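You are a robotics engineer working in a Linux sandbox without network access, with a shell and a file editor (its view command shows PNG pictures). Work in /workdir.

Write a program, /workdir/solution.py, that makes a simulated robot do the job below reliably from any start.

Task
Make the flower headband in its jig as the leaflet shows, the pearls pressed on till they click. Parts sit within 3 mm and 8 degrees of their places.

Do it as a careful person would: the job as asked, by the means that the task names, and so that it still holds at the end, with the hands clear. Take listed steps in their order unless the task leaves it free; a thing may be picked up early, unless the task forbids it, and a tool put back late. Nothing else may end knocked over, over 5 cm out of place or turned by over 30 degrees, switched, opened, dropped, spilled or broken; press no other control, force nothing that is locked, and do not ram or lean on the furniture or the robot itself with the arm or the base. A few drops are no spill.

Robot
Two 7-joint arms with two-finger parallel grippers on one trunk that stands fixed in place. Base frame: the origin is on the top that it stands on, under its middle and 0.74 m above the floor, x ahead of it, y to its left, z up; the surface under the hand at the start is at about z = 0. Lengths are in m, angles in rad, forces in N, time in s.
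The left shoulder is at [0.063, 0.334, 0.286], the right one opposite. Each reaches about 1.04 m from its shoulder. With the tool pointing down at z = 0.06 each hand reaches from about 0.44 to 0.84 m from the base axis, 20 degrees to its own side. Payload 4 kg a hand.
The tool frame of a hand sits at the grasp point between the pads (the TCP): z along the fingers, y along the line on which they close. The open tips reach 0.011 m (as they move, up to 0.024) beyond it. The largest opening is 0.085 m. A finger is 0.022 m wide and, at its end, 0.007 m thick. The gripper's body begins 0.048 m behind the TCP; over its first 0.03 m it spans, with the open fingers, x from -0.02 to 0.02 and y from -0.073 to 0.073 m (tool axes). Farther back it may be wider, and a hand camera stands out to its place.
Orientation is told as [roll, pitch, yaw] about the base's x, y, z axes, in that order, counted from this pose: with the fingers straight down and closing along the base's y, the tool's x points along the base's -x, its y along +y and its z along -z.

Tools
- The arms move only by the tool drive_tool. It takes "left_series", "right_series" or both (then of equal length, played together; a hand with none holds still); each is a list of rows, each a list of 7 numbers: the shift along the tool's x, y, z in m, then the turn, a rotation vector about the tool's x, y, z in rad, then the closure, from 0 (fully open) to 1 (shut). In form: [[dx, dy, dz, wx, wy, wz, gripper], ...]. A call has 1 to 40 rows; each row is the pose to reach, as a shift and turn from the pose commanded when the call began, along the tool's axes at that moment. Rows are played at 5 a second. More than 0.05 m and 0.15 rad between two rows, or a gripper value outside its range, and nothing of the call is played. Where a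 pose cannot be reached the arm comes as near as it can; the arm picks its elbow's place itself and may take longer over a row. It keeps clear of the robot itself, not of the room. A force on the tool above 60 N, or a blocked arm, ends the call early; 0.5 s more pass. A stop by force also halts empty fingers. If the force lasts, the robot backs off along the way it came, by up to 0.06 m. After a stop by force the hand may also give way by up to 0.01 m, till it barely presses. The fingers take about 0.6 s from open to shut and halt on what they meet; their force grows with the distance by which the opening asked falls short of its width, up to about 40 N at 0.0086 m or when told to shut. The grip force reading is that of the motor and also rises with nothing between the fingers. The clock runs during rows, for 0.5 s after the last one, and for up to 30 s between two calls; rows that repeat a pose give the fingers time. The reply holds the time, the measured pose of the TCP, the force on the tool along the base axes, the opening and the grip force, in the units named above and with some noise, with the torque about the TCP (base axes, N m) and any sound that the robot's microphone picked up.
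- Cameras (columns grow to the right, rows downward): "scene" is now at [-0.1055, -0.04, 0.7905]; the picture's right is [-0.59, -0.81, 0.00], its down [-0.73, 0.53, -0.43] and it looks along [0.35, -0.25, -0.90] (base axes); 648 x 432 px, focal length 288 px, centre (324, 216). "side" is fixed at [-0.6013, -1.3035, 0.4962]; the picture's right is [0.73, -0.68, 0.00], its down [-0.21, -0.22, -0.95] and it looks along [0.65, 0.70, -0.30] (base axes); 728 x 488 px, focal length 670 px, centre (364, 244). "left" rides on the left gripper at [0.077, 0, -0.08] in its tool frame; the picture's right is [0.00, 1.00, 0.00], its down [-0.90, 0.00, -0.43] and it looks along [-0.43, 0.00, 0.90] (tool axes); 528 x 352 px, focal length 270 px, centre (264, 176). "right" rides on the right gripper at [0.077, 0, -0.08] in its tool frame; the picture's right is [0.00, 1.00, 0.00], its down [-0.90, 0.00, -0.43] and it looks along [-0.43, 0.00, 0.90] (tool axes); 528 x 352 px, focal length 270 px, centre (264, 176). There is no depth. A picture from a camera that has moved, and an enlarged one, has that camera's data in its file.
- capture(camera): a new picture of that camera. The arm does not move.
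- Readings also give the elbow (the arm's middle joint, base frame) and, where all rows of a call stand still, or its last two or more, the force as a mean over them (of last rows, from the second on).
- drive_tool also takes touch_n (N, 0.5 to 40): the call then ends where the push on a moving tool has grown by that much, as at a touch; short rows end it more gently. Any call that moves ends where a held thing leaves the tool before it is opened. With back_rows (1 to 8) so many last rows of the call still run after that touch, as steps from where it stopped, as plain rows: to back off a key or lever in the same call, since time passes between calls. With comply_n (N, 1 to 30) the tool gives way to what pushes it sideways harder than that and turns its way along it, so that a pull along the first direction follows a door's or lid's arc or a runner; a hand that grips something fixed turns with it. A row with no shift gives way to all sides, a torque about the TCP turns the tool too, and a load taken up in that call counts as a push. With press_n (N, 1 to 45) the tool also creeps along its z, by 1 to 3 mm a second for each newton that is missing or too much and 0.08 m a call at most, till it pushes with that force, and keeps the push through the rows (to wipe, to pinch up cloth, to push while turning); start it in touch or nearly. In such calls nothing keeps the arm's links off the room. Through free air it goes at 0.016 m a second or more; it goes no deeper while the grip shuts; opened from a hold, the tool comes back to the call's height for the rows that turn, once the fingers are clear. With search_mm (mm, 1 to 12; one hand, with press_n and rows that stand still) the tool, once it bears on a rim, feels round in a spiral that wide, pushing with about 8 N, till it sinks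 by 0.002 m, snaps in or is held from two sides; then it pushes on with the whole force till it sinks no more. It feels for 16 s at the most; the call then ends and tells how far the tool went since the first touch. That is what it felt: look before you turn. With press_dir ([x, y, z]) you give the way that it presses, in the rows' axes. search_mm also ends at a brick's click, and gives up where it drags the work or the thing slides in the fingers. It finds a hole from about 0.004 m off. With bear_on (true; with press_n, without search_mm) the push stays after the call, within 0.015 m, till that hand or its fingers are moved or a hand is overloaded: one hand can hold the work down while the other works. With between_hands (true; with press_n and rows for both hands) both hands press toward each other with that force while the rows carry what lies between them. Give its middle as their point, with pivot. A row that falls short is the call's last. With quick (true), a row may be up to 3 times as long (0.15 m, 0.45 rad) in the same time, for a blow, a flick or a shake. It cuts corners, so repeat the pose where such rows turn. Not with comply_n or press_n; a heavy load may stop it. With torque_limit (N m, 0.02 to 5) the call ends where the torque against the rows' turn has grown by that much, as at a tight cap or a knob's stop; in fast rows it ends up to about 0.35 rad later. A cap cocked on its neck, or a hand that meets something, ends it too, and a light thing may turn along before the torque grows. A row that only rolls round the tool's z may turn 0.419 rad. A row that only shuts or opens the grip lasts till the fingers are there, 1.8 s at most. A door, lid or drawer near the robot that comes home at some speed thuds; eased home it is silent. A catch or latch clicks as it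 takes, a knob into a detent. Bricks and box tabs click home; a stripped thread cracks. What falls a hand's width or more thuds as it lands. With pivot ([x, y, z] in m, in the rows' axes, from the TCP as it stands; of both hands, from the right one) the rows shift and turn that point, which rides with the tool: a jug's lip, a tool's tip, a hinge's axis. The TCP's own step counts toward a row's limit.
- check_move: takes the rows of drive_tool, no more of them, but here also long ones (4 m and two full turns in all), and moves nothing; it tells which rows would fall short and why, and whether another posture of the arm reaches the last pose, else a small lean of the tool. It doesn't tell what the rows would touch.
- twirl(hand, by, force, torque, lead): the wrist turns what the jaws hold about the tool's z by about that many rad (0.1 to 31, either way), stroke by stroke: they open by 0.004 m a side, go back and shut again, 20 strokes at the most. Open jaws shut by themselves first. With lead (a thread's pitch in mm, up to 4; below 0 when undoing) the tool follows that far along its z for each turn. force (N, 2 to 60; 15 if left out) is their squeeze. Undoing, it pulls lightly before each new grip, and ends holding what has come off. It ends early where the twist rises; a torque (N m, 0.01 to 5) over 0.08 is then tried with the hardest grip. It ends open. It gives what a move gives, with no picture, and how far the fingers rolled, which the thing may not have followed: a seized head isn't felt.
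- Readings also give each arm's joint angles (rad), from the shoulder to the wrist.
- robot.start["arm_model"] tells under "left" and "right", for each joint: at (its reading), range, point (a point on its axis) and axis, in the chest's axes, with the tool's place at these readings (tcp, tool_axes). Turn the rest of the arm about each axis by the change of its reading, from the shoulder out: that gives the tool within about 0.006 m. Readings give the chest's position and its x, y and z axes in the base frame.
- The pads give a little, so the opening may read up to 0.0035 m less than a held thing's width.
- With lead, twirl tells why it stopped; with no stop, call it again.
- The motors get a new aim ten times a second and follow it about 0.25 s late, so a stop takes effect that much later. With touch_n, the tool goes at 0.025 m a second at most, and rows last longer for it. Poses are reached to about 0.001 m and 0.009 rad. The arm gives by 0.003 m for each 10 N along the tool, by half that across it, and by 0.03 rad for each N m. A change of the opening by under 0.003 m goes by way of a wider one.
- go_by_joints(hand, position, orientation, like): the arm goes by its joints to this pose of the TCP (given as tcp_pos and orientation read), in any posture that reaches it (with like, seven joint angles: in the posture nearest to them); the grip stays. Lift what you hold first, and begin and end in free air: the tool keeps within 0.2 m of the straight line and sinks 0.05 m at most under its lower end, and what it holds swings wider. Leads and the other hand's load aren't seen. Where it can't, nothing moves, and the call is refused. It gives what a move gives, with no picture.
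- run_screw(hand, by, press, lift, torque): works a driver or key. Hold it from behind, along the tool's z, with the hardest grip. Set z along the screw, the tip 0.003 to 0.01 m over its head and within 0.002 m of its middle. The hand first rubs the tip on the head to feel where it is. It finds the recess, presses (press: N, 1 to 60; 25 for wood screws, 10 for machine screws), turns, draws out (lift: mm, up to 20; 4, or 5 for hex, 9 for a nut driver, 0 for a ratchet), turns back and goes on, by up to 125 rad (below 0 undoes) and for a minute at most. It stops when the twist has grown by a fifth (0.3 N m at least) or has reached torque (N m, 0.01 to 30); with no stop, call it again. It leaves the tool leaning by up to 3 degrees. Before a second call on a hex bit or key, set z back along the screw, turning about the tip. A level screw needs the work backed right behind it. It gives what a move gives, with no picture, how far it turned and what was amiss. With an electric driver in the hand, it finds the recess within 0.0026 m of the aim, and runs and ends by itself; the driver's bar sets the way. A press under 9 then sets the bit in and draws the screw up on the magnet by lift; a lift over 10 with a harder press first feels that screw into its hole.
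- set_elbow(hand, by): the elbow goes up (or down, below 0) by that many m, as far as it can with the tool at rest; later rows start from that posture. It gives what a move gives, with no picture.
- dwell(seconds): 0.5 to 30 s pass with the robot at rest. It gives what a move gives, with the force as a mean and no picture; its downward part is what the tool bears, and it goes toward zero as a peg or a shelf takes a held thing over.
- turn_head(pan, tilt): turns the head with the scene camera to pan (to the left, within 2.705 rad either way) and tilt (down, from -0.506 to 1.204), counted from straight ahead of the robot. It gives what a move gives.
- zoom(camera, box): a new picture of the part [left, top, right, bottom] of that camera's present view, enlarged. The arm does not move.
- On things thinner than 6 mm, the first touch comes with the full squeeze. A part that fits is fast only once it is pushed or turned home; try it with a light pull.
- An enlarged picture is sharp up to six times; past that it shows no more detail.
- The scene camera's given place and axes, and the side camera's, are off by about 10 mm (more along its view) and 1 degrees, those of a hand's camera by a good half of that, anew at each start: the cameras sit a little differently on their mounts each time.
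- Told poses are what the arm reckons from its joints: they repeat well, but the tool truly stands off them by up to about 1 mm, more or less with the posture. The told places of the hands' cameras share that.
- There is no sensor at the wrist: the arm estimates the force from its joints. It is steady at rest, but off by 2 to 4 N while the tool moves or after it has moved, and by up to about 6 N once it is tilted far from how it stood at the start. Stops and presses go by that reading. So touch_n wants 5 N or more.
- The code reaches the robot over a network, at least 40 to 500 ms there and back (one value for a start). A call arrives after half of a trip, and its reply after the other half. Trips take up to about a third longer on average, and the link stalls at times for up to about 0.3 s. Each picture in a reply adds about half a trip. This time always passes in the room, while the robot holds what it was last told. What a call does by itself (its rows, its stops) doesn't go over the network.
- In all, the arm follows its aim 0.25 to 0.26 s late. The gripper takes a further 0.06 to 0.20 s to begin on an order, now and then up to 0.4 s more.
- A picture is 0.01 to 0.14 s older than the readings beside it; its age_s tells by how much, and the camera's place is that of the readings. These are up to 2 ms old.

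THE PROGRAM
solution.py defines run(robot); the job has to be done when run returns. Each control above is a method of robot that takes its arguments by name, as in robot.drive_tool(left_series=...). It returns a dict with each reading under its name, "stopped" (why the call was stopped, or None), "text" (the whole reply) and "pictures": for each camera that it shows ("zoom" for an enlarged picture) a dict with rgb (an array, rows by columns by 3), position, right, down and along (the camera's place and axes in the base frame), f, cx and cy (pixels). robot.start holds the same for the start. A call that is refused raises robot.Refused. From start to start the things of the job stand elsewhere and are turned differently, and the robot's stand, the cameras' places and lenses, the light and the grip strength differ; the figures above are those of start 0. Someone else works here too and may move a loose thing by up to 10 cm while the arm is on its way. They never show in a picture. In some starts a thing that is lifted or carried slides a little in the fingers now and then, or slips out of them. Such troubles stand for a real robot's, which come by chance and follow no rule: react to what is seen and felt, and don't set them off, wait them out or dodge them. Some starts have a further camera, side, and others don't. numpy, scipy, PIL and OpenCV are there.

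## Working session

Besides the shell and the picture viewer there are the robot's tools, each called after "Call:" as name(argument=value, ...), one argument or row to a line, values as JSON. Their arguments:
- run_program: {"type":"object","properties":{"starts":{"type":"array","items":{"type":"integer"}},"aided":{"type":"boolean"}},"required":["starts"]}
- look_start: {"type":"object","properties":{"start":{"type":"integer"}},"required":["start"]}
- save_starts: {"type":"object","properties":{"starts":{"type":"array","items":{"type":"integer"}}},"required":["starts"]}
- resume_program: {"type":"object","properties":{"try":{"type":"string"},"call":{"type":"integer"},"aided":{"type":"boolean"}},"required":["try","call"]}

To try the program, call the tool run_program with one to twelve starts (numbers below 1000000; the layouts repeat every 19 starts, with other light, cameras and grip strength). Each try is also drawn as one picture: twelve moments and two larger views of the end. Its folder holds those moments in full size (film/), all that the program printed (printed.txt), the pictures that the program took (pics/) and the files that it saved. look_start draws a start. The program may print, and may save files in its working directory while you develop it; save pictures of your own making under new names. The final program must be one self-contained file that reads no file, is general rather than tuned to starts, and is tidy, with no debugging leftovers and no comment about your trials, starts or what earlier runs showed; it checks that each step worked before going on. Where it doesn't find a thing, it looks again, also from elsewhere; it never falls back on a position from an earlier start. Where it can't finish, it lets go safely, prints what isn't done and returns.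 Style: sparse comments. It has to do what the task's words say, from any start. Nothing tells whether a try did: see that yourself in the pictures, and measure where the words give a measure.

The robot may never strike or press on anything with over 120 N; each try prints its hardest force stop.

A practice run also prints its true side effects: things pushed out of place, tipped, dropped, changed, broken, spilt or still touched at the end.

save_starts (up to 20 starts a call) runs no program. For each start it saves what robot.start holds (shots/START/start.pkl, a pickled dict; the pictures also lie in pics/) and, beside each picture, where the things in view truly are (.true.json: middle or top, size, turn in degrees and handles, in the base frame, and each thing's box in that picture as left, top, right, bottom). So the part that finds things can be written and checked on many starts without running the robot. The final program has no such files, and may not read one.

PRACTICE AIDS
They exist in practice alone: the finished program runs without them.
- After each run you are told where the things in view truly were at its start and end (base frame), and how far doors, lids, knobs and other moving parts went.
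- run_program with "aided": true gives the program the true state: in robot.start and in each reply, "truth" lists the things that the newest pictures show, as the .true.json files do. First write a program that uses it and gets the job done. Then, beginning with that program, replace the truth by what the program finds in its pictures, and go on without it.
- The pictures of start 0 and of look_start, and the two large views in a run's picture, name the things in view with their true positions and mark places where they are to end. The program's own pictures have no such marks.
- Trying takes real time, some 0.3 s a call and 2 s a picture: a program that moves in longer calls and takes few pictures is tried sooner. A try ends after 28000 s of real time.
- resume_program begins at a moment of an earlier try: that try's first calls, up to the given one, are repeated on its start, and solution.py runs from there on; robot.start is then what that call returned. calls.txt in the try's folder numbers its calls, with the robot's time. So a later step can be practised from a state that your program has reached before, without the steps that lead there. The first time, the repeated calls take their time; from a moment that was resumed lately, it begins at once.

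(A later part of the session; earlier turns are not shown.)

```bash
cd /workdir; cat src/c_fit.py src/d_arm.py
```

```text
# ---------------------------------------------------------------- measuring things exactly

Shape = namedtuple('Shape', 'feature outline')
Fit = namedtuple('Fit', 'pose share fix')


def prism(points, normals, low, high):
    def outline(eye):
        away = np.sum((points - eye) * normals, 1) > 0
        return points + UP * np.where(away, high, low)[:, None], normals, np.cross(UP, normals)
    return outline


def band_shape():
    arc = heading(np.linspace(-ARC_END + 0.03, ARC_END - 0.03, 130))
    rim = heading(np.linspace(-2.2, 2.2, 50))
    points = [(ARC_R + ARC_HALF_WIDTH) * arc, (ARC_R - ARC_HALF_WIDTH) * arc]
    normals = [arc, -arc]
    free = np.all([norm(points[0] - post_foot(post)) > PAD_R + 0.002 for post in POSTS], 0)
    points[0], normals[0] = points[0][free], arc[free]
    for post, (angle, _) in POSTS.items():
        normals.append(turned(rim, np.array(angle)))
        points.append(post_foot(post) + PAD_R * normals[-1])
    for side in (1, -1):
        points.append((ARC_R + np.linspace(-0.001, 0.001, 6))[:, None] * heading(side * ARC_END))
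        normals.append(np.tile(heading(side * (ARC_END + pi / 2)), (6, 1)))
    return Shape('band', prism(np.vstack(points), np.vstack(normals), 0.0005, BAND_H - 0.0005))


def ring_shape(kind):
    ring = RINGS[kind]
    (long, wide), half = ring.cap, heading(np.linspace(-1.35, 1.35, 17))
    yaws = like_turns(kind)
    points = turned(half * [long, wide, 0] + [ring.tip - long, 0, 0], yaws).reshape(-1, 3)
    normals = turned(half * [wide, long, 0], yaws).reshape(-1, 3)
    normals /= norm(normals)[:, None]

    def outline(eye):
        # The outline runs where the sight line grazes the rounded edge.
        surface = np.cross(points - eye, np.cross(UP, normals)) * np.copysign(1, eye[2])
        surface /= norm(surface)[:, None]
        return points + 0.45 * RING_H * (surface - normals), surface, np.cross(points - eye, surface) / norm(eye)
    return Shape(kind, outline)


def pearl_outline(eye):
    axes = square_to(eye / norm(eye))
    normals = circle(72) @ axes.T
    grazing = normals + axes[:, 2] * PEARL_R / norm(eye)
    rims = heading(np.arctan2(grazing[:, 1], grazing[:, 0]))[:, None] * PEARL_PROFILE[:, :1] + UP * PEARL_PROFILE[:, 1:]
    farthest = np.argmax(np.sum(rims * grazing[:, None], -1), 1)
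    return rims[np.arange(len(rims)), farthest], normals, np.cross(axes[:, 2], normals)


def arc_shape():
    arc = heading(np.linspace(-ARC_END + 0.06, ARC_END - 0.06, 110))
    normals = np.vstack([arc, -arc])
    return Shape('light', prism(ARC_R * np.vstack([arc, arc]) + ARC_HALF_WIDTH * normals, normals, 0, 0))


def plate_outline(eye):
    edge, out = plate_edges(24)
    away = np.sum((edge - eye) * out, 1) > 0
    return edge[away], -out[away], np.cross(UP, out[away])


SHAPES = {'arc': arc_shape(), 'plate': Shape('light', plate_outline), 'band': band_shape(),
          'pearl': Shape('white', pearl_outline), **{kind: ring_shape(kind) for kind in RINGS}}
GRAIN = 0.000125
CAMERA_DOUBT = np.array([0.005, 0.005, 0.008, 0.012, 0.012, 0.012])


def find_edges(view, shape, pose, reach, covered):
    """Seeks the shape's outline within reach of where the pose puts it."""
    local, normals, tangents = shape.outline(apply(inv(pose), view.eye))
    points = apply(pose, local)
    shown = view.shows(points) & ~hidden_by(points, view.eye, covered)
    local, points, normals, tangents = local[shown], points[shown], normals[shown], tangents[shown]
    pixels = view.project(points)
    along = view.project(apply(pose, local + 1e-4 * tangents)) - pixels
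    across = np.c_[along[:, 1], -along[:, 0]] / norm(along)[:, None]
    gain = np.sum(across * (view.project(apply(pose, local + 1e-4 * normals)) - pixels), 1)
    across *= np.sign(gain)[:, None]
    metres = norm(points - view.eye) / view.f
    steps = np.linspace(-1, 1, 61)
    span = np.maximum(reach / metres, 3.0)[:, None]
    probes = pixels[:, None] + (span * steps)[..., None] * across[:, None]
    gap = np.maximum(span / 20, 1.5)[..., None] * across[:, None]
    drop = view.contrast(shape.feature, probes - gap, probes + gap)
    best = np.argmax(drop * (1 - 0.4 * steps ** 2), 1)
    peak = drop[np.arange(len(best)), best]
    weight = np.maximum(drop - 0.6 * peak[:, None], 0) * (abs(steps - steps[best][:, None]) * span < np.maximum(span / 10, 2))
    offset = span[:, 0] * (weight @ steps) / (weight.sum(1) + 1e-9)
    found = pixels + offset[:, None] * across
    good = (peak > 0.08) & (best > 0) & (best < len(steps) - 1) & view.inside(found, 2)
    return local[good], found[good], across[good] * metres[good, None], len(local)


def hidden_by(points, eye, discs):
    hidden = np.zeros(len(points), bool)
    for centre, radius in discs:
        cross = eye + (points - eye) * ((centre[2] - eye[2]) / (points[:, 2] - eye[2]))[:, None]
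        hidden |= norm(cross - centre) < radius
    return hidden


def refine(kind, views, pose, spread, reach=0.003, least=0.0007, fix=None, covered=(), shaded=False):
    """Fits a part's pose to its outline in the views; with fix, the camera's mounting too.

    spread is the doubt about the given pose, in its own axes: three shifts and three turns.
    """
    shape = SHAPES[kind]
    doubt = np.maximum(np.r_[spread, CAMERA_DOUBT if fix is not None else []], 1e-7)
    x = np.r_[np.zeros(6), fix if fix is not None else []] / doubt

    def moved(x):
        return nudged(pose, (x * doubt)[:6])

    def misses(x, edges):
        part, out = moved(x), []
        for view, (local, found, across, _) in zip(views, edges):
            camera = view.pose if fix is None else nudged(view.told, (x * doubt)[6:])
            out.append(np.sum((view.project(apply(part, local), camera) - found) * across, 1))
        return np.concatenate(out)

    for window in [*np.maximum(reach * np.array([1, 0.6, 0.3]), 2 * least), 1.6 * least, least]:
        # A part's own colour tells its outline from others; any change of colour places it more exactly.
        if (window < 2 * least and shape.feature != 'light') or (shaded and shape.feature == 'white'):
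            shape = shape._replace(feature='any')
        edges = [find_edges(view, shape, moved(x), window, covered) for view in views]
        trust = np.concatenate([np.full(len(e[0]), min(1, 30 / max(len(e[0]), 1))) for e in edges]) / 1e-4 ** 2
        for scale in (window / 2, window / 3, window / 4, window / 4):
            miss = misses(x, edges)
            slopes = np.stack([misses(x + 1e-3 * e, edges) - miss for e in np.eye(len(x))], 1) / 1e-3
            weighted = slopes.T * trust / (1 + (miss / scale) ** 2) ** 2
            x = x - np.linalg.solve(weighted @ slopes + np.eye(len(x)), weighted @ miss + x)
        if fix is not None:
            for view in views:
                view.pose = nudged(view.told, (x * doubt)[6:])
    share = np.sum(abs(misses(x, edges)) < 0.0004) / max(sum(e[3] for e in edges), 20)
    return Fit(moved(x), share, (x * doubt)[6:])


def measure(kind, view, pose, reach, covered=(), depth=0.004, needed=0.68, free=False):
    """The part's pose near the given one. Unless free, its height and tilt stand if the picture agrees with them."""
    turnable = 0.1 * (kind != 'pearl')
    yaws = np.array([0, 1, -1]) * like_turns(kind)[1] / 3 if kind in RINGS else [0]
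    for shaded, tiltable, yaw in itertools.product((False, True), (0, turnable), yaws):
        fit = refine(kind, [view], pose @ frame(yaw=yaw), [depth] * 3 + [tiltable, tiltable, turnable], reach,
                     covered=covered, shaded=shaded)
        if fit.share > (0.5 if kind == 'band' else needed) and norm((fit.pose - pose)[:3, 3]) < 0.008 + 2 * depth:
            break
    else:
        return None
    close = dict(reach=0, covered=covered, shaded=True)
    gap = inv(pose) @ refine(kind, [view], fit.pose, [depth] * 3 + [turnable] * 3, **close).pose
    if tilt_of(gap) > min(0.002 / radius_of(kind), deg(4.5)):
        return pose @ gap
    gap = frame(gap[:3, 3], yaw=yaw_of(gap))
    if free:
        return pose @ gap
    agrees = abs(gap[2, 3]) < (0.002 if kind == 'pearl' else 0.0015)
    gap[2, 3] *= not agrees
    return refine(kind, [view], pose @ gap, [0.002, 0.002, 0.002 * (not agrees), 0, 0, turnable], **close).pose


def ring_posture(kind, views, centre, covered):
    """The best fit of a ring that may lean any way."""
    leans = [np.zeros(3)] + [deg(tilt) * heading(deg(a)) for tilt in (25, 50, 85) for a in range(tilt, 360 + tilt, 45)]
    trials = [frame(centre, turn(lean) @ turn(UP * like_turns(kind)[1] * third / 3)) for lean in leans for third in range(3)]
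    fits = [refine(kind, views, trial, [0.01] * 3 + [0.25] * 3, 0.004, covered=covered) for trial in trials]
    best = max(fits, key=lambda fit: fit.share)
    return best._replace(pose=best.pose @ frame(rotation=turn([pi * (best.pose[2, 2] < 0), 0, 0])))


def edges_about(view, point, half):
    """A plane through the point, square to the line of sight, and a map of how near an edge each spot on it is."""
    plane = frame(point, square_to((point - view.eye) / norm(point - view.eye)))
    x, y = np.meshgrid(*[np.arange(-half, half, GRAIN)] * 2)
    pixels = view.project(apply(plane, np.stack([x, y, 0 * x], -1)))
    image = cv2.GaussianBlur(np.stack([view.sample(k, pixels) for k in range(3)], -1), (0, 0), 1.0)
    edges = cv2.Canny(np.clip(190 * image, 0, 255).astype(np.uint8), 8, 16, L2gradient=True)
    return plane, np.exp(-np.minimum(cv2.distanceTransform(~edges, cv2.DIST_L2, 5) * GRAIN / 0.0003, 5) ** 2)


def find_ball(view, point, reach):
    """The centre of a pale ball of a pearl's size near the point, or None."""
    plane, edges = edges_about(view, point, reach + 0.01)
    radii = np.hypot(*np.meshgrid(*[np.arange(-0.01, 0.01, GRAIN)] * 2))
    found = []
    for scale in np.linspace(0.91, 1.21, 11):
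        rim = (abs(radii - scale * BALL_R) < 0.0001).astype(np.float32)
        _, share, _, cell = cv2.minMaxLoc(cv2.matchTemplate(edges, rim / rim.sum(), cv2.TM_CCORR))
        found.append((share, scale, apply(plane, [*(np.array(cell) * GRAIN - reach), 0])))
    share, scale, centre = max(found, key=lambda item: item[0])
    body = view.project(centre + np.vstack([r * circle(24) for r in (0.003, 0.005, 0.007)]) @ plane[:3, :3].T)
    pale = np.median(view.sample('white', body) / (view.sample('light', body) + 1e-6)) > 0.5
    return view.eye + (centre - view.eye) / scale if share > 0.58 and pale else None


def pearl_support(view, centre, axes):
    """For each way that a pearl's top may point: how much of its ball, flat and hole would show, and how much does."""
    plane, edges = edges_about(view, centre, 0.012)
    axes = axes @ plane[:3, :3]
    spokes, middle = np.einsum('nij,kj->nki', square_to(axes), circle(48)), (BALL_DROP - PEARL_FOOT) * axes[:, None]
    ball, flat, hole = BALL_R * circle(48) + 0 * middle, middle + FLAT_R * spokes, middle + HOLE_R * spokes
    facing = np.tile(ramp(axes[:, 2:], 0.05, 0.3), 48)
    uncut = np.sum((ball - middle) * axes[:, None], -1) > 0
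    weights = np.hstack([uncut, 0.7 * np.maximum(facing, flat[..., 2] < 0), 0.5 * facing])
    points = np.hstack([ball, flat, hole])
    cells = (points[..., :2] / (1 + points[..., 2:] / norm(centre - view.eye)) + 0.012) / GRAIN
    cols, rows = np.moveaxis(cells.round().astype(int), -1, 0)
    shifts = itertools.product(range(-6, 7), repeat=2)
    return weights.sum(1), np.max([np.sum(weights * edges[rows + i, cols + j], 1) for i, j in shifts], 0)


def pearl_posture(views, centre):
    """The pose of a pearl that may lie any way up, or None if the views don't agree on one."""
    sightings = [(view, find_ball(view, centre, 0.012)) for view in views]
    sightings = [(view, point) for view, point in sightings if point is not None]
    if len(sightings) < 2:
        return None
    rays = np.array([(point - view.eye) / norm(point - view.eye) for view, point in sightings])
    across = np.eye(3) - 0.999 * rays[:, :, None] * rays[:, None]
    centre = np.linalg.solve(across.sum(0), sum(A @ point for A, (_, point) in zip(across, sightings)))
    heights = np.linspace(1, -1, 1200)
    axes = np.sqrt(1 - heights ** 2)[:, None] * heading(2.4 * np.arange(len(heights))) + heights[:, None] * UP
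    due, shown = np.mean([pearl_support(view, centre, axes) for view, _ in sightings], 0)
    # A slight tilt hardly shows, and a pearl doesn't rest at one.
    best = np.argmax(shown - 0.6 * due + 2.5 * (heights == 1))
    return frame(centre + BALL_DROP * axes[best], square_to(axes[best])) if shown[best] > 0.7 * due[best] else None


# ---------------------------------------------------------------- the arms

DOWN = np.diag([-1.0, 1.0, -1.0, 1.0])
MOUNT = frame([0.077, 0, -0.0804], turn([0, deg(-25.5), 0]) @ turn(UP * pi / 2))
WRIST = np.array([0, 0, -0.3095, 1])
NEAREST, FARTHEST, MOST_TWIST = 0.257, 0.722, 2.85
FULL_OPENING, FINGER_HALF = 0.085, 0.011


def pointing(position, yaw, lean=0.0):
    """The tool's pose with the fingers down, leaning about the line on which they close."""
    return frame(position, turn(UP * yaw) @ turn([0, lean, 0])) @ DOWN


def line(start, end, stride=0.04):
    step = step_to(start, end)
    count = int(max(norm(step[:3]) / stride, norm(step[3:]) / 0.13)) + 1
    return [nudged(start, step * (i + 1) / count) for i in range(count)]


def zoom_box(picture, camera, centre, radius):
    local = apply(inv(camera), centre)
    size = np.array(picture['rgb'].shape[1::-1])
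    half = size / size[1] * np.clip(picture['f'] * radius / local[2], size[1] / 12, size[1] / 2)
    middle = np.clip(picture['f'] * local[:2] / local[2] + [picture['cx'], picture['cy']], half, size - half)
    return np.r_[middle - half, middle + half].tolist()


class Arm:
    def __init__(self, robot, side):
        self.robot, self.side = robot, side
        self.outward = 1 if side == 'left' else -1
        start = robot.start
        points = start['arm_model'][side]['point']
        self.shoulder = np.add(start['chest position'], [points[0][0], points[0][1], points[1][2]])
        self.picture = start['pictures'][side]
        self.grey, self.fix = grey_of(self.picture['rgb']), np.zeros(6)
        self.offset, self.looks = np.zeros(3), 0
        self.read(start)
        self.mount = inv(self.pose) @ View(self.picture, self.grey).told
        if norm(step_to(MOUNT, self.mount)) < 0.006:
            self.mount = MOUNT
        self.aim = self.pose
        self.opening = FULL_OPENING
        self.jig = self.grip = self.held = None
        self.heard = ''

    def read(self, reply):
        side = self.side
        rotation = Rotation.from_euler('xyz', reply[side + '_orientation']).as_matrix()
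        self.pose = frame(self.offset + reply[side + '_tcp_pos'], rotation) @ DOWN
        self.width, self.force = reply[side + '_width'], np.array(reply[side + '_ft_force'])
        self.joints, self.elbow = reply[side + '_joint angles'], np.array(reply[side + '_elbow'])

    def bearing(self, poses):
        out = (poses @ WRIST)[..., :3] - self.shoulder
        return np.arctan2(out[..., 1], out[..., 0])

    def twist(self, poses):
        """About the last joint's angle: 0 with the camera facing the arm's own foot."""
        return wrap(yaw_of(poses @ DOWN) - self.bearing(poses) - pi)

    def present_twist(self):
        joint = -self.outward * self.joints[6]
        return joint + wrap(self.twist(self.aim) - joint)

    def rows(self, poses, short=True):
        closure = float(np.clip(1 - self.opening / FULL_OPENING, 0, 1))
        rows = [np.zeros(6)]
        for step in (step_to(self.aim, pose) for pose in poses):
            if norm(step[3:] - rows[-1][3:]) > pi:
                step[3:] *= 1 - 2 * pi / norm(step[3:])
            gap = step - rows[-1]
            count = int(short * max(norm(gap[:3]) / 0.049, norm(gap[3:]) / 0.147)) + 1
            rows += list(np.linspace(rows[-1], step, count + 1)[1:])
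        return {self.side + '_series': [[*row.tolist(), closure] for row in rows[1:]]}

    def can_follow(self, poses):
        picks = np.unique(np.linspace(0, len(poses) - 1, 40).round().astype(int))
        try:
            reply = self.robot.check_move(**self.rows([poses[i] for i in picks], short=False))
        except self.robot.Refused:
            return False
        return 'every row is in reach' in reply['text']

    def drive(self, poses, **options):
        """Plays the poses and tells whether the tool got to the last one."""
        for part in np.array_split(np.array(poses), (len(poses) + 19) // 20):
            way = (part[-1] - self.aim)[:3, 3]
            reply = self.robot.drive_tool(**self.rows(part), **options)
            self.read(reply)
            self.heard += str(reply.get('heard', ''))
            miss = step_to(part[-1], self.pose)
            arrived = not reply['stopped'] and 'press_n' not in options and norm(miss[:3]) < 0.008 and norm(miss[3:]) < 0.04
            if arrived:
                # Rows count from the commanded pose, which isn't told: each free move corrects the guess at it.
                self.aim = nudged(part[-1], 0.6 * miss * (not options and norm(way) > 0.003))
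            elif 'touch_n' in options and 'on the line' in str(reply['stopped']):
                self.aim = shifted(part[-1], way * ((self.pose - part[-1])[:3, 3] @ way) / (way @ way))
            else:
                self.aim = self.pose
            if self.held is not None and not self.is_holding():
                raise Trouble('it slipped out of the fingers')
            if not arrived:
                return False
        return True

    def go(self, pose, stride=0.04, **options):
        return self.drive(line(self.aim, pose, stride) + [pose], **options)

    def rise(self, by, stride=0.015, **options):
        return self.go(shifted(self.aim, UP * by), stride, **options)

    def set_opening(self, opening):
        self.opening = min(opening, FULL_OPENING)
        self.drive([self.aim] * 3)

    def is_holding(self):
        return abs(self.width - self.grip.width) < 0.0035

    def take(self, grip):
        """Closes on a part that lies as the grip expects."""
        self.grip = grip
        self.set_opening(grip.width - 0.009)
        if not self.is_holding():
            self.set_opening(grip.gape)
            raise Trouble('the fingers did not get it')
        self.held = inv(grip.hold)

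    def let_go(self):
        self.held = None
        self.set_opening(self.grip.width + 0.008)

    def look(self, centre=None, radius=None):
        if centre is None:
            picture = self.robot.capture(camera=self.side)['pictures'][self.side]
        else:
            box = zoom_box(self.picture, nudged(self.pose @ self.mount, self.fix), centre, radius)
            picture = self.robot.zoom(camera=self.side, box=box)['pictures']['zoom']
        view = View(picture, self.grey, self.fix)
        view.hand = (view.told @ inv(self.mount), self.width)
        # The tool's readings stand a little off the camera's; everything is reckoned by the camera's.
        self.looks += 1
        self.offset = self.offset + (view.hand[0] - self.pose)[:3, 3] / self.looks
        self.pose = view.hand[0]
        return view
```

```bash
cd /workdir; cat src/e_plan.py; sed -n 1,200p src/f_job.py
```

```text
# ---------------------------------------------------------------- planning

Grip = namedtuple('Grip', 'hold width gape dip cost')
LEANS = deg([0, 6, -6, 12, -12, 18, -18, 24, -24])
HOVER, CARRY_Z, PARK_Z = 0.06, 0.068, 0.40
LEAST_CLEARANCE = 0.008
FLATS = deg(36)
BODY = [(0.08, 0, -0.092, 0.022), (0, 0, -0.11, 0.05), (0, 0, -0.19, 0.05), (0, 0, -0.29, 0.065)]


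def hand_spheres(opening, band=None):
    """The hand, and the band if it holds it in this pose, as spheres in the tool's frame."""
    spheres = list(BODY)
    for side in (1, -1):
        spheres += [(0, side * (opening / 2 + 0.005), 0.008, 0.015), (0, side * (0.034 + opening / 5), -0.045, 0.024)]
    if band is not None:
        spheres += [(*apply(band, p), 0.003) for p in ARC_R * heading(np.linspace(-ARC_END, ARC_END, 13))]
        spheres += [(*apply(band, post_foot(post)), PAD_R) for post in POSTS]
    return np.array(spheres)


def grips_for(kind, raised=False):
    """Ways to hold a part, each with the tool's pose in the part's frame and the fingertips' dip below its foot."""
    if kind == 'band':
        centre, deepest = BAND_H / 2, -0.0015
        spots = [((ARC_R - 0.0005) * heading(a), a + pi / 2 + flip, 0.005, 0.019, 0.25 if abs(a) < 0.5 else 0)
                 for a in deg([-92, -81, -70, -22, 22, 70, 81, 92]) for flip in (0, pi)]
    elif kind == 'pearl':
        centre, deepest = 0.0, -0.001
        spots = [(np.zeros(3), a, 2 * PEARL_R, 2 * PEARL_R + 0.012, 0) for a in like_turns(kind)]
    else:
        centre, deepest = 0.0, 0.0055 if raised else 0.0002
        across = RINGS[kind].across
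        spots = [(np.zeros(3), a, across, across + 0.012, 0) for a in np.arange(0, 2 * pi - 0.1, FLATS)]
    grips = []
    for (point, yaw, width, gape, cost), lean in itertools.product(spots, LEANS):
        slant = abs(np.sin(lean))
        # A thin grip moves toward the fingertips' lower corner when the tool leans.
        aside = 0.005 * np.sign(lean) if kind != 'band' and deepest < 0.002 else 0.0
        corner = (FINGER_HALF - abs(aside)) * slant
        dip = min(deepest, 0.002 + corner)
        depth = (centre + foot_of(kind) + dip - corner) / np.cos(lean)
        hold = pointing(point + UP * centre, yaw, lean) @ frame([aside, 0, depth - tip_reach(width)])
        grips.append(Grip(hold, width, gape, dip, cost + (8 * slant if deepest < 0.002 else 0) * slant))
    return grips


def tipping_grip(lean):
    """Holds a lying pearl in the corner of the fingertips that goes down as the tool leans further."""
    aside = 0.0065 + 0.006 * min(lean, 0)
    depth = min(0.0045, (0.0071 + (FINGER_HALF + aside) * np.sin(lean)) / np.cos(lean))
    hold = pointing(np.zeros(3), 0, lean) @ frame([aside, 0, depth - tip_reach(2 * PEARL_R)])
    return Grip(hold, 2 * PEARL_R, 2 * PEARL_R + 0.012, 0.0, 0)


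def finger_room(poses, gape, tip_z, discs):
    """The least distance from the fingertips to the discs (x, y, top, radius) that reach their height."""
    near = discs[discs[:, 2] > tip_z + 0.001]
    out = near[:, :3] - (poses @ [0, 0, tip_reach(gape), 1])[:, None, :3]
    along, across = (abs(np.sum(out * heading(yaw_of(poses @ DOWN) + a)[:, None], -1)) for a in (0, pi / 2))
    gap = np.hypot(np.maximum(along - FINGER_HALF, 0), np.maximum(abs(across - gape / 2 - 0.005) - 0.005, 0))
    return np.min(gap - near[:, 3], 1, initial=1.0)


def grip_room(kind, pose, grip, discs):
    return finger_room((pose @ grip.hold)[None], grip.gape, pose[2, 3] - foot_of(kind) - grip.dip, discs)[0]


def drags_for(kind, pose, discs, liked):
    """Ways to draw a fallen part along under the shut fingertips: their shift, and a grip on its top. The best first."""
    centre, downhill = pose[:3, 3], pose[:3, 2] * (1, 1, 0) * (kind in RINGS)
    half = foot_of(kind) + radius_of(kind) * norm(downhill)
    near = discs[discs[:, 2] > centre[2] - half + 0.003]
    found = []
    for yaw, behind in itertools.product(deg(np.arange(0, 360, 15)), (0.0045, 0.0075, FINGER_HALF)):
        way = heading(yaw)
        tips = (FINGER_HALF - behind) * way + UP * half
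        grips = [Grip(pointing(tips, yaw + flip, lean) @ frame(UP * -tip_reach(0)), 0, 0, -half - foot_of(kind) + 0.002, 0)
                 for flip in (0, pi) for lean in LEANS[:5]]
        room = grip_room(kind, frame(centre), grips[0], discs)
        free = [np.min(norm((near[:, :3] - centre - d * way)[:, :2]) - near[:, 3], initial=radius_of(kind) + d)
                for d in (0.004, 0.012, 0.024)]
        slope = downhill @ way if norm(downhill) < 0.95 else abs(downhill @ way)
        # A pearl rolls back under the fingertips by half their way.
        stroke = 2 * behind - 0.003
        found.append((sum(free) + 0.5 * stroke + 5 * min(room, 0) + 0.05 * slope + liked @ way, stroke * way, grips))
    return [item[1:] for item in sorted(found, key=lambda item: -item[0])]


class Room:
    """What the hands must keep clear of: the head's mast, the arms' feet, the leaflets and the wall."""

    def __init__(self, arms):
        self.columns = [(0, 0, 0.055, 0.07), (0, 0, 0.035, 1.0)] + [(*arm.shoulder[:2], 0.06, 0.36) for arm in arms]
        self.jig = self.leaflet = None
        self.pan = 0.0
        self.failed = []

    def clearance(self, poses, spheres):
        points = np.einsum('nij,sj->nsi', poses[:, :3, :3], spheres[:, :3]) + poses[:, None, :3, 3]
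        plates = [(*(d * heading(self.pan))[:2], 0.04, 0.13) for d in (0.035, -0.055)]
        gaps = [np.maximum(norm(points[..., :2] - (x, y)) - radius, points[..., 2] - top)
                for x, y, radius, top in self.columns + plates]
        if self.jig is not None:
            x, y, z = np.moveaxis(apply(inv(self.jig), points), -1, 0)
            gaps.append(WALL_BEHIND_JIG - x)
            gaps.append(np.max([NEXT_LEAFLETS[0] - x, NEXT_LEAFLETS[1] - abs(y), z - LEAFLET_H], 0))
            x, y, z = np.moveaxis(apply(inv(self.leaflet), points), -1, 0)
            before = (z * LEAFLET_LEAN - x * LEAFLET_H) / np.hypot(LEAFLET_LEAN, LEAFLET_H)
            gaps.append(np.max([before, abs(y) - LEAFLET_W / 2, z - LEAFLET_H], 0) - 0.005)
            # Only the fingers may come near the table and the flowers.
            flowers = np.min([norm((points - apply(self.jig, post_foot(post)))[..., :2]) for post in POSTS], 0)
            above = np.minimum(z - 0.025, np.maximum(flowers - 0.02, z - 0.055))
            gaps.append(np.where(np.arange(len(spheres)) < len(BODY), above, 1))
        return np.min(np.min(gaps, 0) - spheres[:, 3], 1)

    def strain(self, arm, poses, spheres):
        """How awkward each pose is for the arm; infinite where it won't do."""
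        span = norm((poses @ WRIST)[:, :3] - arm.shoulder)
        twist, clear = abs(arm.twist(poses)), self.clearance(poses, spheres)
        cost = (ramp(span, 0.285, NEAREST) + ramp(span, 0.66, FARTHEST) + ramp(twist, 1.8, MOST_TWIST)
                + 3 * ramp(clear, 0.035, LEAST_CLEARANCE) + 4 * tilt_of(poses @ DOWN))
        fine = (span > NEAREST) & (span < FARTHEST) & (twist < MOST_TWIST) & (clear > LEAST_CLEARANCE)
        return np.where(fine & (abs(arm.bearing(poses)) < 2.6), cost, np.inf)

    def routes(self, arm, start, end, spheres, twist=None):
        """Clear ways between two poses in free air, swinging round the arm's foot; the best first."""
        ends = np.array([start, end])
        twists, bearings = arm.twist(ends), arm.bearing(ends)
        twists[0] = twists[0] if twist is None else twist
        radii, heights = norm((ends @ WRIST)[:, :2] - arm.shoulder[:2]), ends[:, 2, 3]
        leans = [rotvec_of(frame(yaw=-yaw_of(T @ DOWN)) @ T @ DOWN) for T in ends]
        t = np.linspace(0, 1, 200)
        bearing = np.interp(t, [0, 1], bearings)
        yaw = bearing + np.interp(t, [0, 1], twists) + pi
        rotations = (Rotation.from_rotvec(yaw[:, None] * UP)
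                     * Rotation.from_rotvec(leans[0] + t[:, None] * (leans[1] - leans[0])))
        poses = np.tile(np.eye(4), (len(t), 1, 1))
        poses[:, :3, :3] = rotations.as_matrix() @ DOWN[:3, :3]
        to_wrist = poses[:, :3, :3] @ WRIST[:3]
        share = np.clip(0.1 / (abs(bearings[1] - bearings[0]) * radii.mean() + 1e-6), 0.25, 0.5)
        middle = np.sin(pi / 2 * ramp(np.minimum(t, 1 - t), 0, share))
        climb = ramp(t, 0, 2 * share) if heights[1] > heights[0] else ramp(t, 1 - 2 * share, 1)
        least = min(0.015, self.clearance(ends, spheres).min() - 0.003)
        found = []
        for arch, bulge in itertools.product((0, 0.06, 0.15, 0.28), (0, -0.04, 0.04, -0.1, 0.1, -0.2, -0.35)):
            z = heights[0] + (heights[1] - heights[0]) * climb + arch * middle
            above = z + to_wrist[:, 2] - arm.shoulder[2]
            inner, outer = (np.sqrt(np.maximum(span ** 2 - above ** 2, 0.2 ** 2)) for span in (NEAREST, FARTHEST))
            radius = np.interp(t, [0, 1], radii) + bulge * middle
            radius += (np.clip(radius, inner, outer) - radius) * ramp(np.minimum(t, 1 - t), 0, 0.1)
            poses[:, :3, 3] = arm.shoulder + radius[:, None] * heading(bearing) - to_wrist
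            poses[:, 2, 3] = z
            clear = self.clearance(poses[::3], spheres).min()
            if clear > least:
                strides = np.maximum(norm(np.diff(poses[:, :3, 3], axis=0)) / 0.04,
                                     (rotations[:-1].inv() * rotations[1:]).magnitude() / 0.115)
                way = np.r_[0, np.cumsum(strides)]
                picks = np.searchsorted(way, np.linspace(0, way[-1], int(way[-1]) + 2)[1:] - 1e-9)
                length = norm(np.diff(poses[:, :3, 3], axis=0)).sum()
                found.append((length + 2 * arch + 10 * max(0.035 - clear, 0), list(poses[picks[:-1]]) + [end]))
        return [poses for _, poses in sorted(found, key=lambda item: item[0])]

    def viewpoints(self, arm, target, distance, sight=(0, -0.3), twist=None):
        """Poses from which the arm's camera sees the target in the given direction of its picture; the best first."""
        ray = np.array([*sight, 1.0])
        offset = apply(arm.mount, distance * ray / norm(ray))
        poses = np.array([pointing(np.zeros(3), yaw, lean) for yaw in deg(np.arange(0, 360, 15)) for lean in LEANS])
        poses[:, :3, 3] = target - poses[:, :3, :3] @ offset
        wanted = arm.present_twist() if twist is None else twist
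        cost = self.strain(arm, poses, hand_spheres(arm.opening)) + (0.3 if twist is None else 2) * abs(arm.twist(poses) - wanted)
        return [(cost[i], poses[i]) for i in np.argsort(cost) if np.isfinite(cost[i])]

    def choices(self, arms, kind, pose, grips, goals, discs, busy):
        """Arm, grip and goal for moving a part; the least awkward first."""
        found = []
        goals = np.array(goals)
        for arm, grip in itertools.product(arms, grips):
            pick, puts = (pose @ grip.hold)[None], goals @ grip.hold
            spheres = hand_spheres(grip.gape)
            cost = max(self.strain(arm, np.vstack([pick, [shifted(pick[0], UP * HOVER)]]), spheres))
            if np.isinf(cost):
                continue
            cost = cost + np.maximum(self.strain(arm, puts, spheres),
                                     self.strain(arm, np.array([shifted(T, UP * HOVER) for T in puts]), spheres))
            cost += 6 * ramp(grip_room(kind, pose, grip, discs), 0.003, -0.001)
            cost += 6 * ramp(finger_room(puts, grip.width + 0.008, goals[0, 2, 3] - foot_of(kind) + 0.001, discs), 0.003, -0.001)
            cost += 3 * sum(norm((pick[0] - T)[:3, 3]) < 0.015 and abs(pick[0, :3, 1] @ T[:3, 1]) > 0.9 for T in self.failed)
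            cost += grip.cost + 0.15 * abs(arm.twist(puts) - arm.twist(pick))
            cost += 0.1 * abs(arm.twist(pick) - arm.present_twist()) if arm is busy else 1.2
            found += [(c, arm, grip, goal) for c, goal in zip(cost, goals) if np.isfinite(c)]
        return [item[1:] for item in sorted(found, key=lambda item: item[0])]


# ---------------------------------------------------------------- the job

Placed = namedtuple('Placed', 'kind post place')
SIGHTS = [(0.27, (0, -0.2)), (0.21, (0.4, -0.28)), (0.28, (-0.4, -0.05)),
          (0.19, (0, -0.22)), (0.27, (0.35, 0)), (0.21, (-0.4, -0.28))]
SPARE_SPOT = np.array([-0.008, 0, 0])
TIP_OVER = deg(55)


def resting(kind, pose):
    """The pose set level on the table, a board or a pedestal, if it is that near one."""
    for height in np.array([0, BOARD_TOP, PEDESTAL]) + foot_of(kind):
        if abs(pose[2, 3] - height) < 0.002 and tilt_of(pose) < 0.03:
            return frame([*pose[:2, 3], height], yaw=yaw_of(pose))
    return pose


def carrying(kind, pose):
    return frame([*pose[:2, 3], CARRY_Z + foot_of(kind) - 0.02 * (kind == 'band')], pose[:3, :3])


def sits_right(kind, off, slack):
    """Whether a part with this pose in the frame of its place is well within what the job allows."""
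    if kind == 'band':
        marks = np.array([post_foot(post) for post in POSTS] + [np.zeros(3)])
        errors = apply(off, marks) - marks
        return norm(errors[:, :2]).max() < 0.0017 * slack and abs(errors[:, 2]).max() < 0.003 * slack
    return abs(off[2, 3]) < 0.0025 * slack and (kind == 'pearl' or (tilt_of(off) < deg(6) and abs(yaw_of(off)) < deg(4) * slack))


class Job:
    def __init__(self, robot):
        self.robot = robot
        self.arms = [Arm(robot, side) for side in ('left', 'right')]
        self.room = Room(self.arms)
        self.room.pan = robot.start['head pan, tilt'][0]
        self.busy = None
        self.scene = robot.start['pictures']['scene']
        self.scene_grey, self.scene_fix = grey_of(self.scene['rgb']), np.zeros(6)
        self.todo, self.made = [('band', 'jig')] + STEPS, []
        self.leads, self.dismissed = {kind: [] for kind, _ in self.todo}, []
        self.board_yaw = None
        self.boards, self.pedestals = [], []
        self.whereabouts = None

    def make(self):
        self.survey()
        while self.todo:
            self.do_step(*self.todo[0])
            self.todo.pop(0)
        self.check_all()

    def survey(self):
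        self.find_jig()
        for arm in self.arms:
            self.park(arm)
        whole, tiles = self.scene_view(), list(self.scene_tiles())
        seen = self.find_jig(whole)
        for arm in sorted(self.arms, key=lambda arm: -norm(arm.shoulder - seen[:3, 3])):
            self.calibrate(arm)
        if not self.able_arms():
            raise Trouble('neither hand got a good look at the jig')
        self.scene_fix = step_to(whole.told, self.room.jig @ inv(seen) @ whole.told)
        for view, centre in tiles:
            view.pose = nudged(view.told, self.scene_fix)
            self.note(view, centre, 0.25)

    def able_arms(self):
        return [arm for arm in self.arms if arm.jig is not None]

    # ---- getting about

    def travel(self, arm, pose, band=None):
        if self.busy not in (None, arm):
            self.park(self.busy)
        self.busy = arm
        spheres = hand_spheres(max(arm.opening, arm.width), band)
        for route in self.room.routes(arm, arm.aim, pose, spheres, arm.present_twist())[:5]:
            if arm.can_follow(route):
                return arm.drive(route + [pose])
        return False

    def park(self, arm):
        self.busy = None
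        twist = np.clip(arm.present_twist(), -1.2, 1.2)
        for bearing in arm.outward * deg([110, 80, 50, 20, -10, -25, -40]):
            pose = pointing([*(arm.shoulder + 0.29 * heading(bearing))[:2], PARK_Z], bearing + twist + pi)
            if self.room.clearance(pose[None], hand_spheres(FULL_OPENING))[0] > 0.03 and self.travel(arm, pose):
                break
        self.busy = None

    def go_see(self, arm, target, distance, **wishes):
        arm.opening = FULL_OPENING
        return any(self.travel(arm, pose) for _, pose in self.room.viewpoints(arm, target, distance, **wishes)[:8])

    # ---- the jig and the cameras

    def scene_view(self, centre=None):
        if centre is not None:
            self.room.pan = float(np.arctan2(centre[1], centre[0]))
            self.robot.turn_head(pan=self.room.pan, tilt=float(min(np.arctan2(0.79, norm(centre[:2]) + 0.1), 1.2)))
        self.scene = self.robot.capture(camera='scene')['pictures']['scene']
        return View(self.scene, self.scene_grey, self.scene_fix)

    def scene_tiles(self):
        for y in (-0.3, 0, 0.3):
            centre = apply(self.room.jig, [-0.02, y, 0])
            view = View(self.scene, self.scene_grey, self.scene_fix)
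            if not view.inside(view.project(centre), 70):
                view = self.scene_view(centre)
            picture = self.robot.zoom(camera='scene', box=zoom_box(self.scene, view.pose, centre, 0.24))['pictures']['zoom']
            yield View(picture, self.scene_grey, self.scene_fix), centre

    def jig_views(self, first):
        yield first or View(self.scene, self.scene_grey)
        for arm in self.arms:
            bearing = arm.bearing(arm.aim)
            self.travel(arm, pointing([*(arm.shoulder + 0.29 * heading(bearing))[:2], PARK_Z], bearing + pi))
            self.busy = None
        for y in (0, -0.4, 0.4):
            yield self.scene_view(np.array([0.3, y, 0]))
        for arm in self.arms:
            yield arm.look()

    def find_jig(self, first=None):
        for view in self.jig_views(first):
            for _, jig in spot_jig(view, (0.3, 0), 0.8):
                score, leaflet = spot_leaflet(view, jig)
                if score > 0.5:
                    self.room.jig, self.room.leaflet = jig, leaflet
                    return jig
        raise Trouble('the jig and its leaflet were not found')

    def calibrate(self, arm):
        """Finds where the arm's camera really sits, from views of the jig's white line all round."""
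        jig, views = self.room.jig, []
        if norm((jig[:3, 3] - arm.shoulder)[:2]) > 0.8:
            return
        for twist, (distance, sight) in zip(np.copysign(1, arm.present_twist()) * np.linspace(2.1, -2.1, 6), SIGHTS):
            if not self.go_see(arm, jig[:3, 3], distance, sight=sight, twist=twist):
                continue
            if not views:
                view = arm.look()
                found = [pose for _, pose in spot_jig(view, jig[:3, 3], 0.16) if abs(yaw_of(inv(jig) @ pose)) < 0.3]
                if not found:
                    continue
                jig = found[0]
            views.append(arm.look(jig[:3, 3], 0.11))
            fit = refine('arc', views, jig, [0.02, 0.02, 0, 0, 0, 0], 0.012, fix=arm.fix)
            jig, arm.fix = fit.pose, fit.fix
        if len(views) < 3:
            return
        yaw = yaw_of(refine('plate', views, jig, [0.002, 0.002, 0, 0, 0, 0.1], 0.008, least=0.003).pose)
        fit = refine('arc', views, frame(jig[:3, 3], yaw=yaw), [0.02, 0.02, 0, 0, 0, 0], 0.002, fix=arm.fix)
        if fit.share > 0.5:
            arm.jig, arm.fix = fit.pose, fit.fix
            self.room.leaflet = fit.pose @ inv(self.room.jig) @ self.room.leaflet
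            self.room.jig = fit.pose

    # ---- finding the parts

    def spot(self, kind, view, centre, half):
        leaflet = self.room.leaflet
        if kind == 'band':
            found = spot_band(view, centre, half, 0.004, leaflet)
        elif kind == 'pearl':
            found = spot_pearls(view, centre, half, PEDESTAL, leaflet)
        else:
            found = spot_rings(view, kind, centre, half, PEDESTAL - 0.003, leaflet)
        known = [point for other, point in self.dismissed if other == kind]
        known += [(self.room.jig @ part.place)[:3, 3] for part in self.made if part.kind == kind]
        return [(score, pose) for score, pose in found
                if np.all(abs(apply(inv(self.room.jig), pose[:3, 3])[:2] - (-0.04, 0)) < (0.3, 0.56))
                and all(norm(view.at_height(pose[:3, 3], point[2]) - point) > 0.012 for point in known)]

    def note(self, view, centre, half):
        """Keeps what the view shows of the parts still wanted; a hand's view counts for more than the head's."""
        for kind in {kind for kind, _ in self.todo}:
            for score, pose in self.spot(kind, view, centre, half):
                if view.hand is not None or score > 0.1:
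                    self.add_lead(kind, score if view.hand is None else 2 * score, pose)

    def drop_leads(self, kind, pose):
        near = [lead for lead in self.leads[kind] if norm((lead[1] - pose)[:2, 3]) < 0.02]
        self.leads[kind] = [lead for lead in self.leads[kind] if all(lead is not other for other in near)]
        return near

    def add_lead(self, kind, score, pose):
        best = max([(score, pose)] + self.drop_leads(kind, pose), key=lambda lead: lead[0])
        self.leads[kind] = sorted(self.leads[kind] + [best], key=lambda lead: -lead[0])

    def wider_looks(self):
        if self.busy is not None:
            self.park(self.busy)
        self.scene_view()
        for view, centre in self.scene_tiles():
            self.note(view, centre, 0.25)
        yield
```

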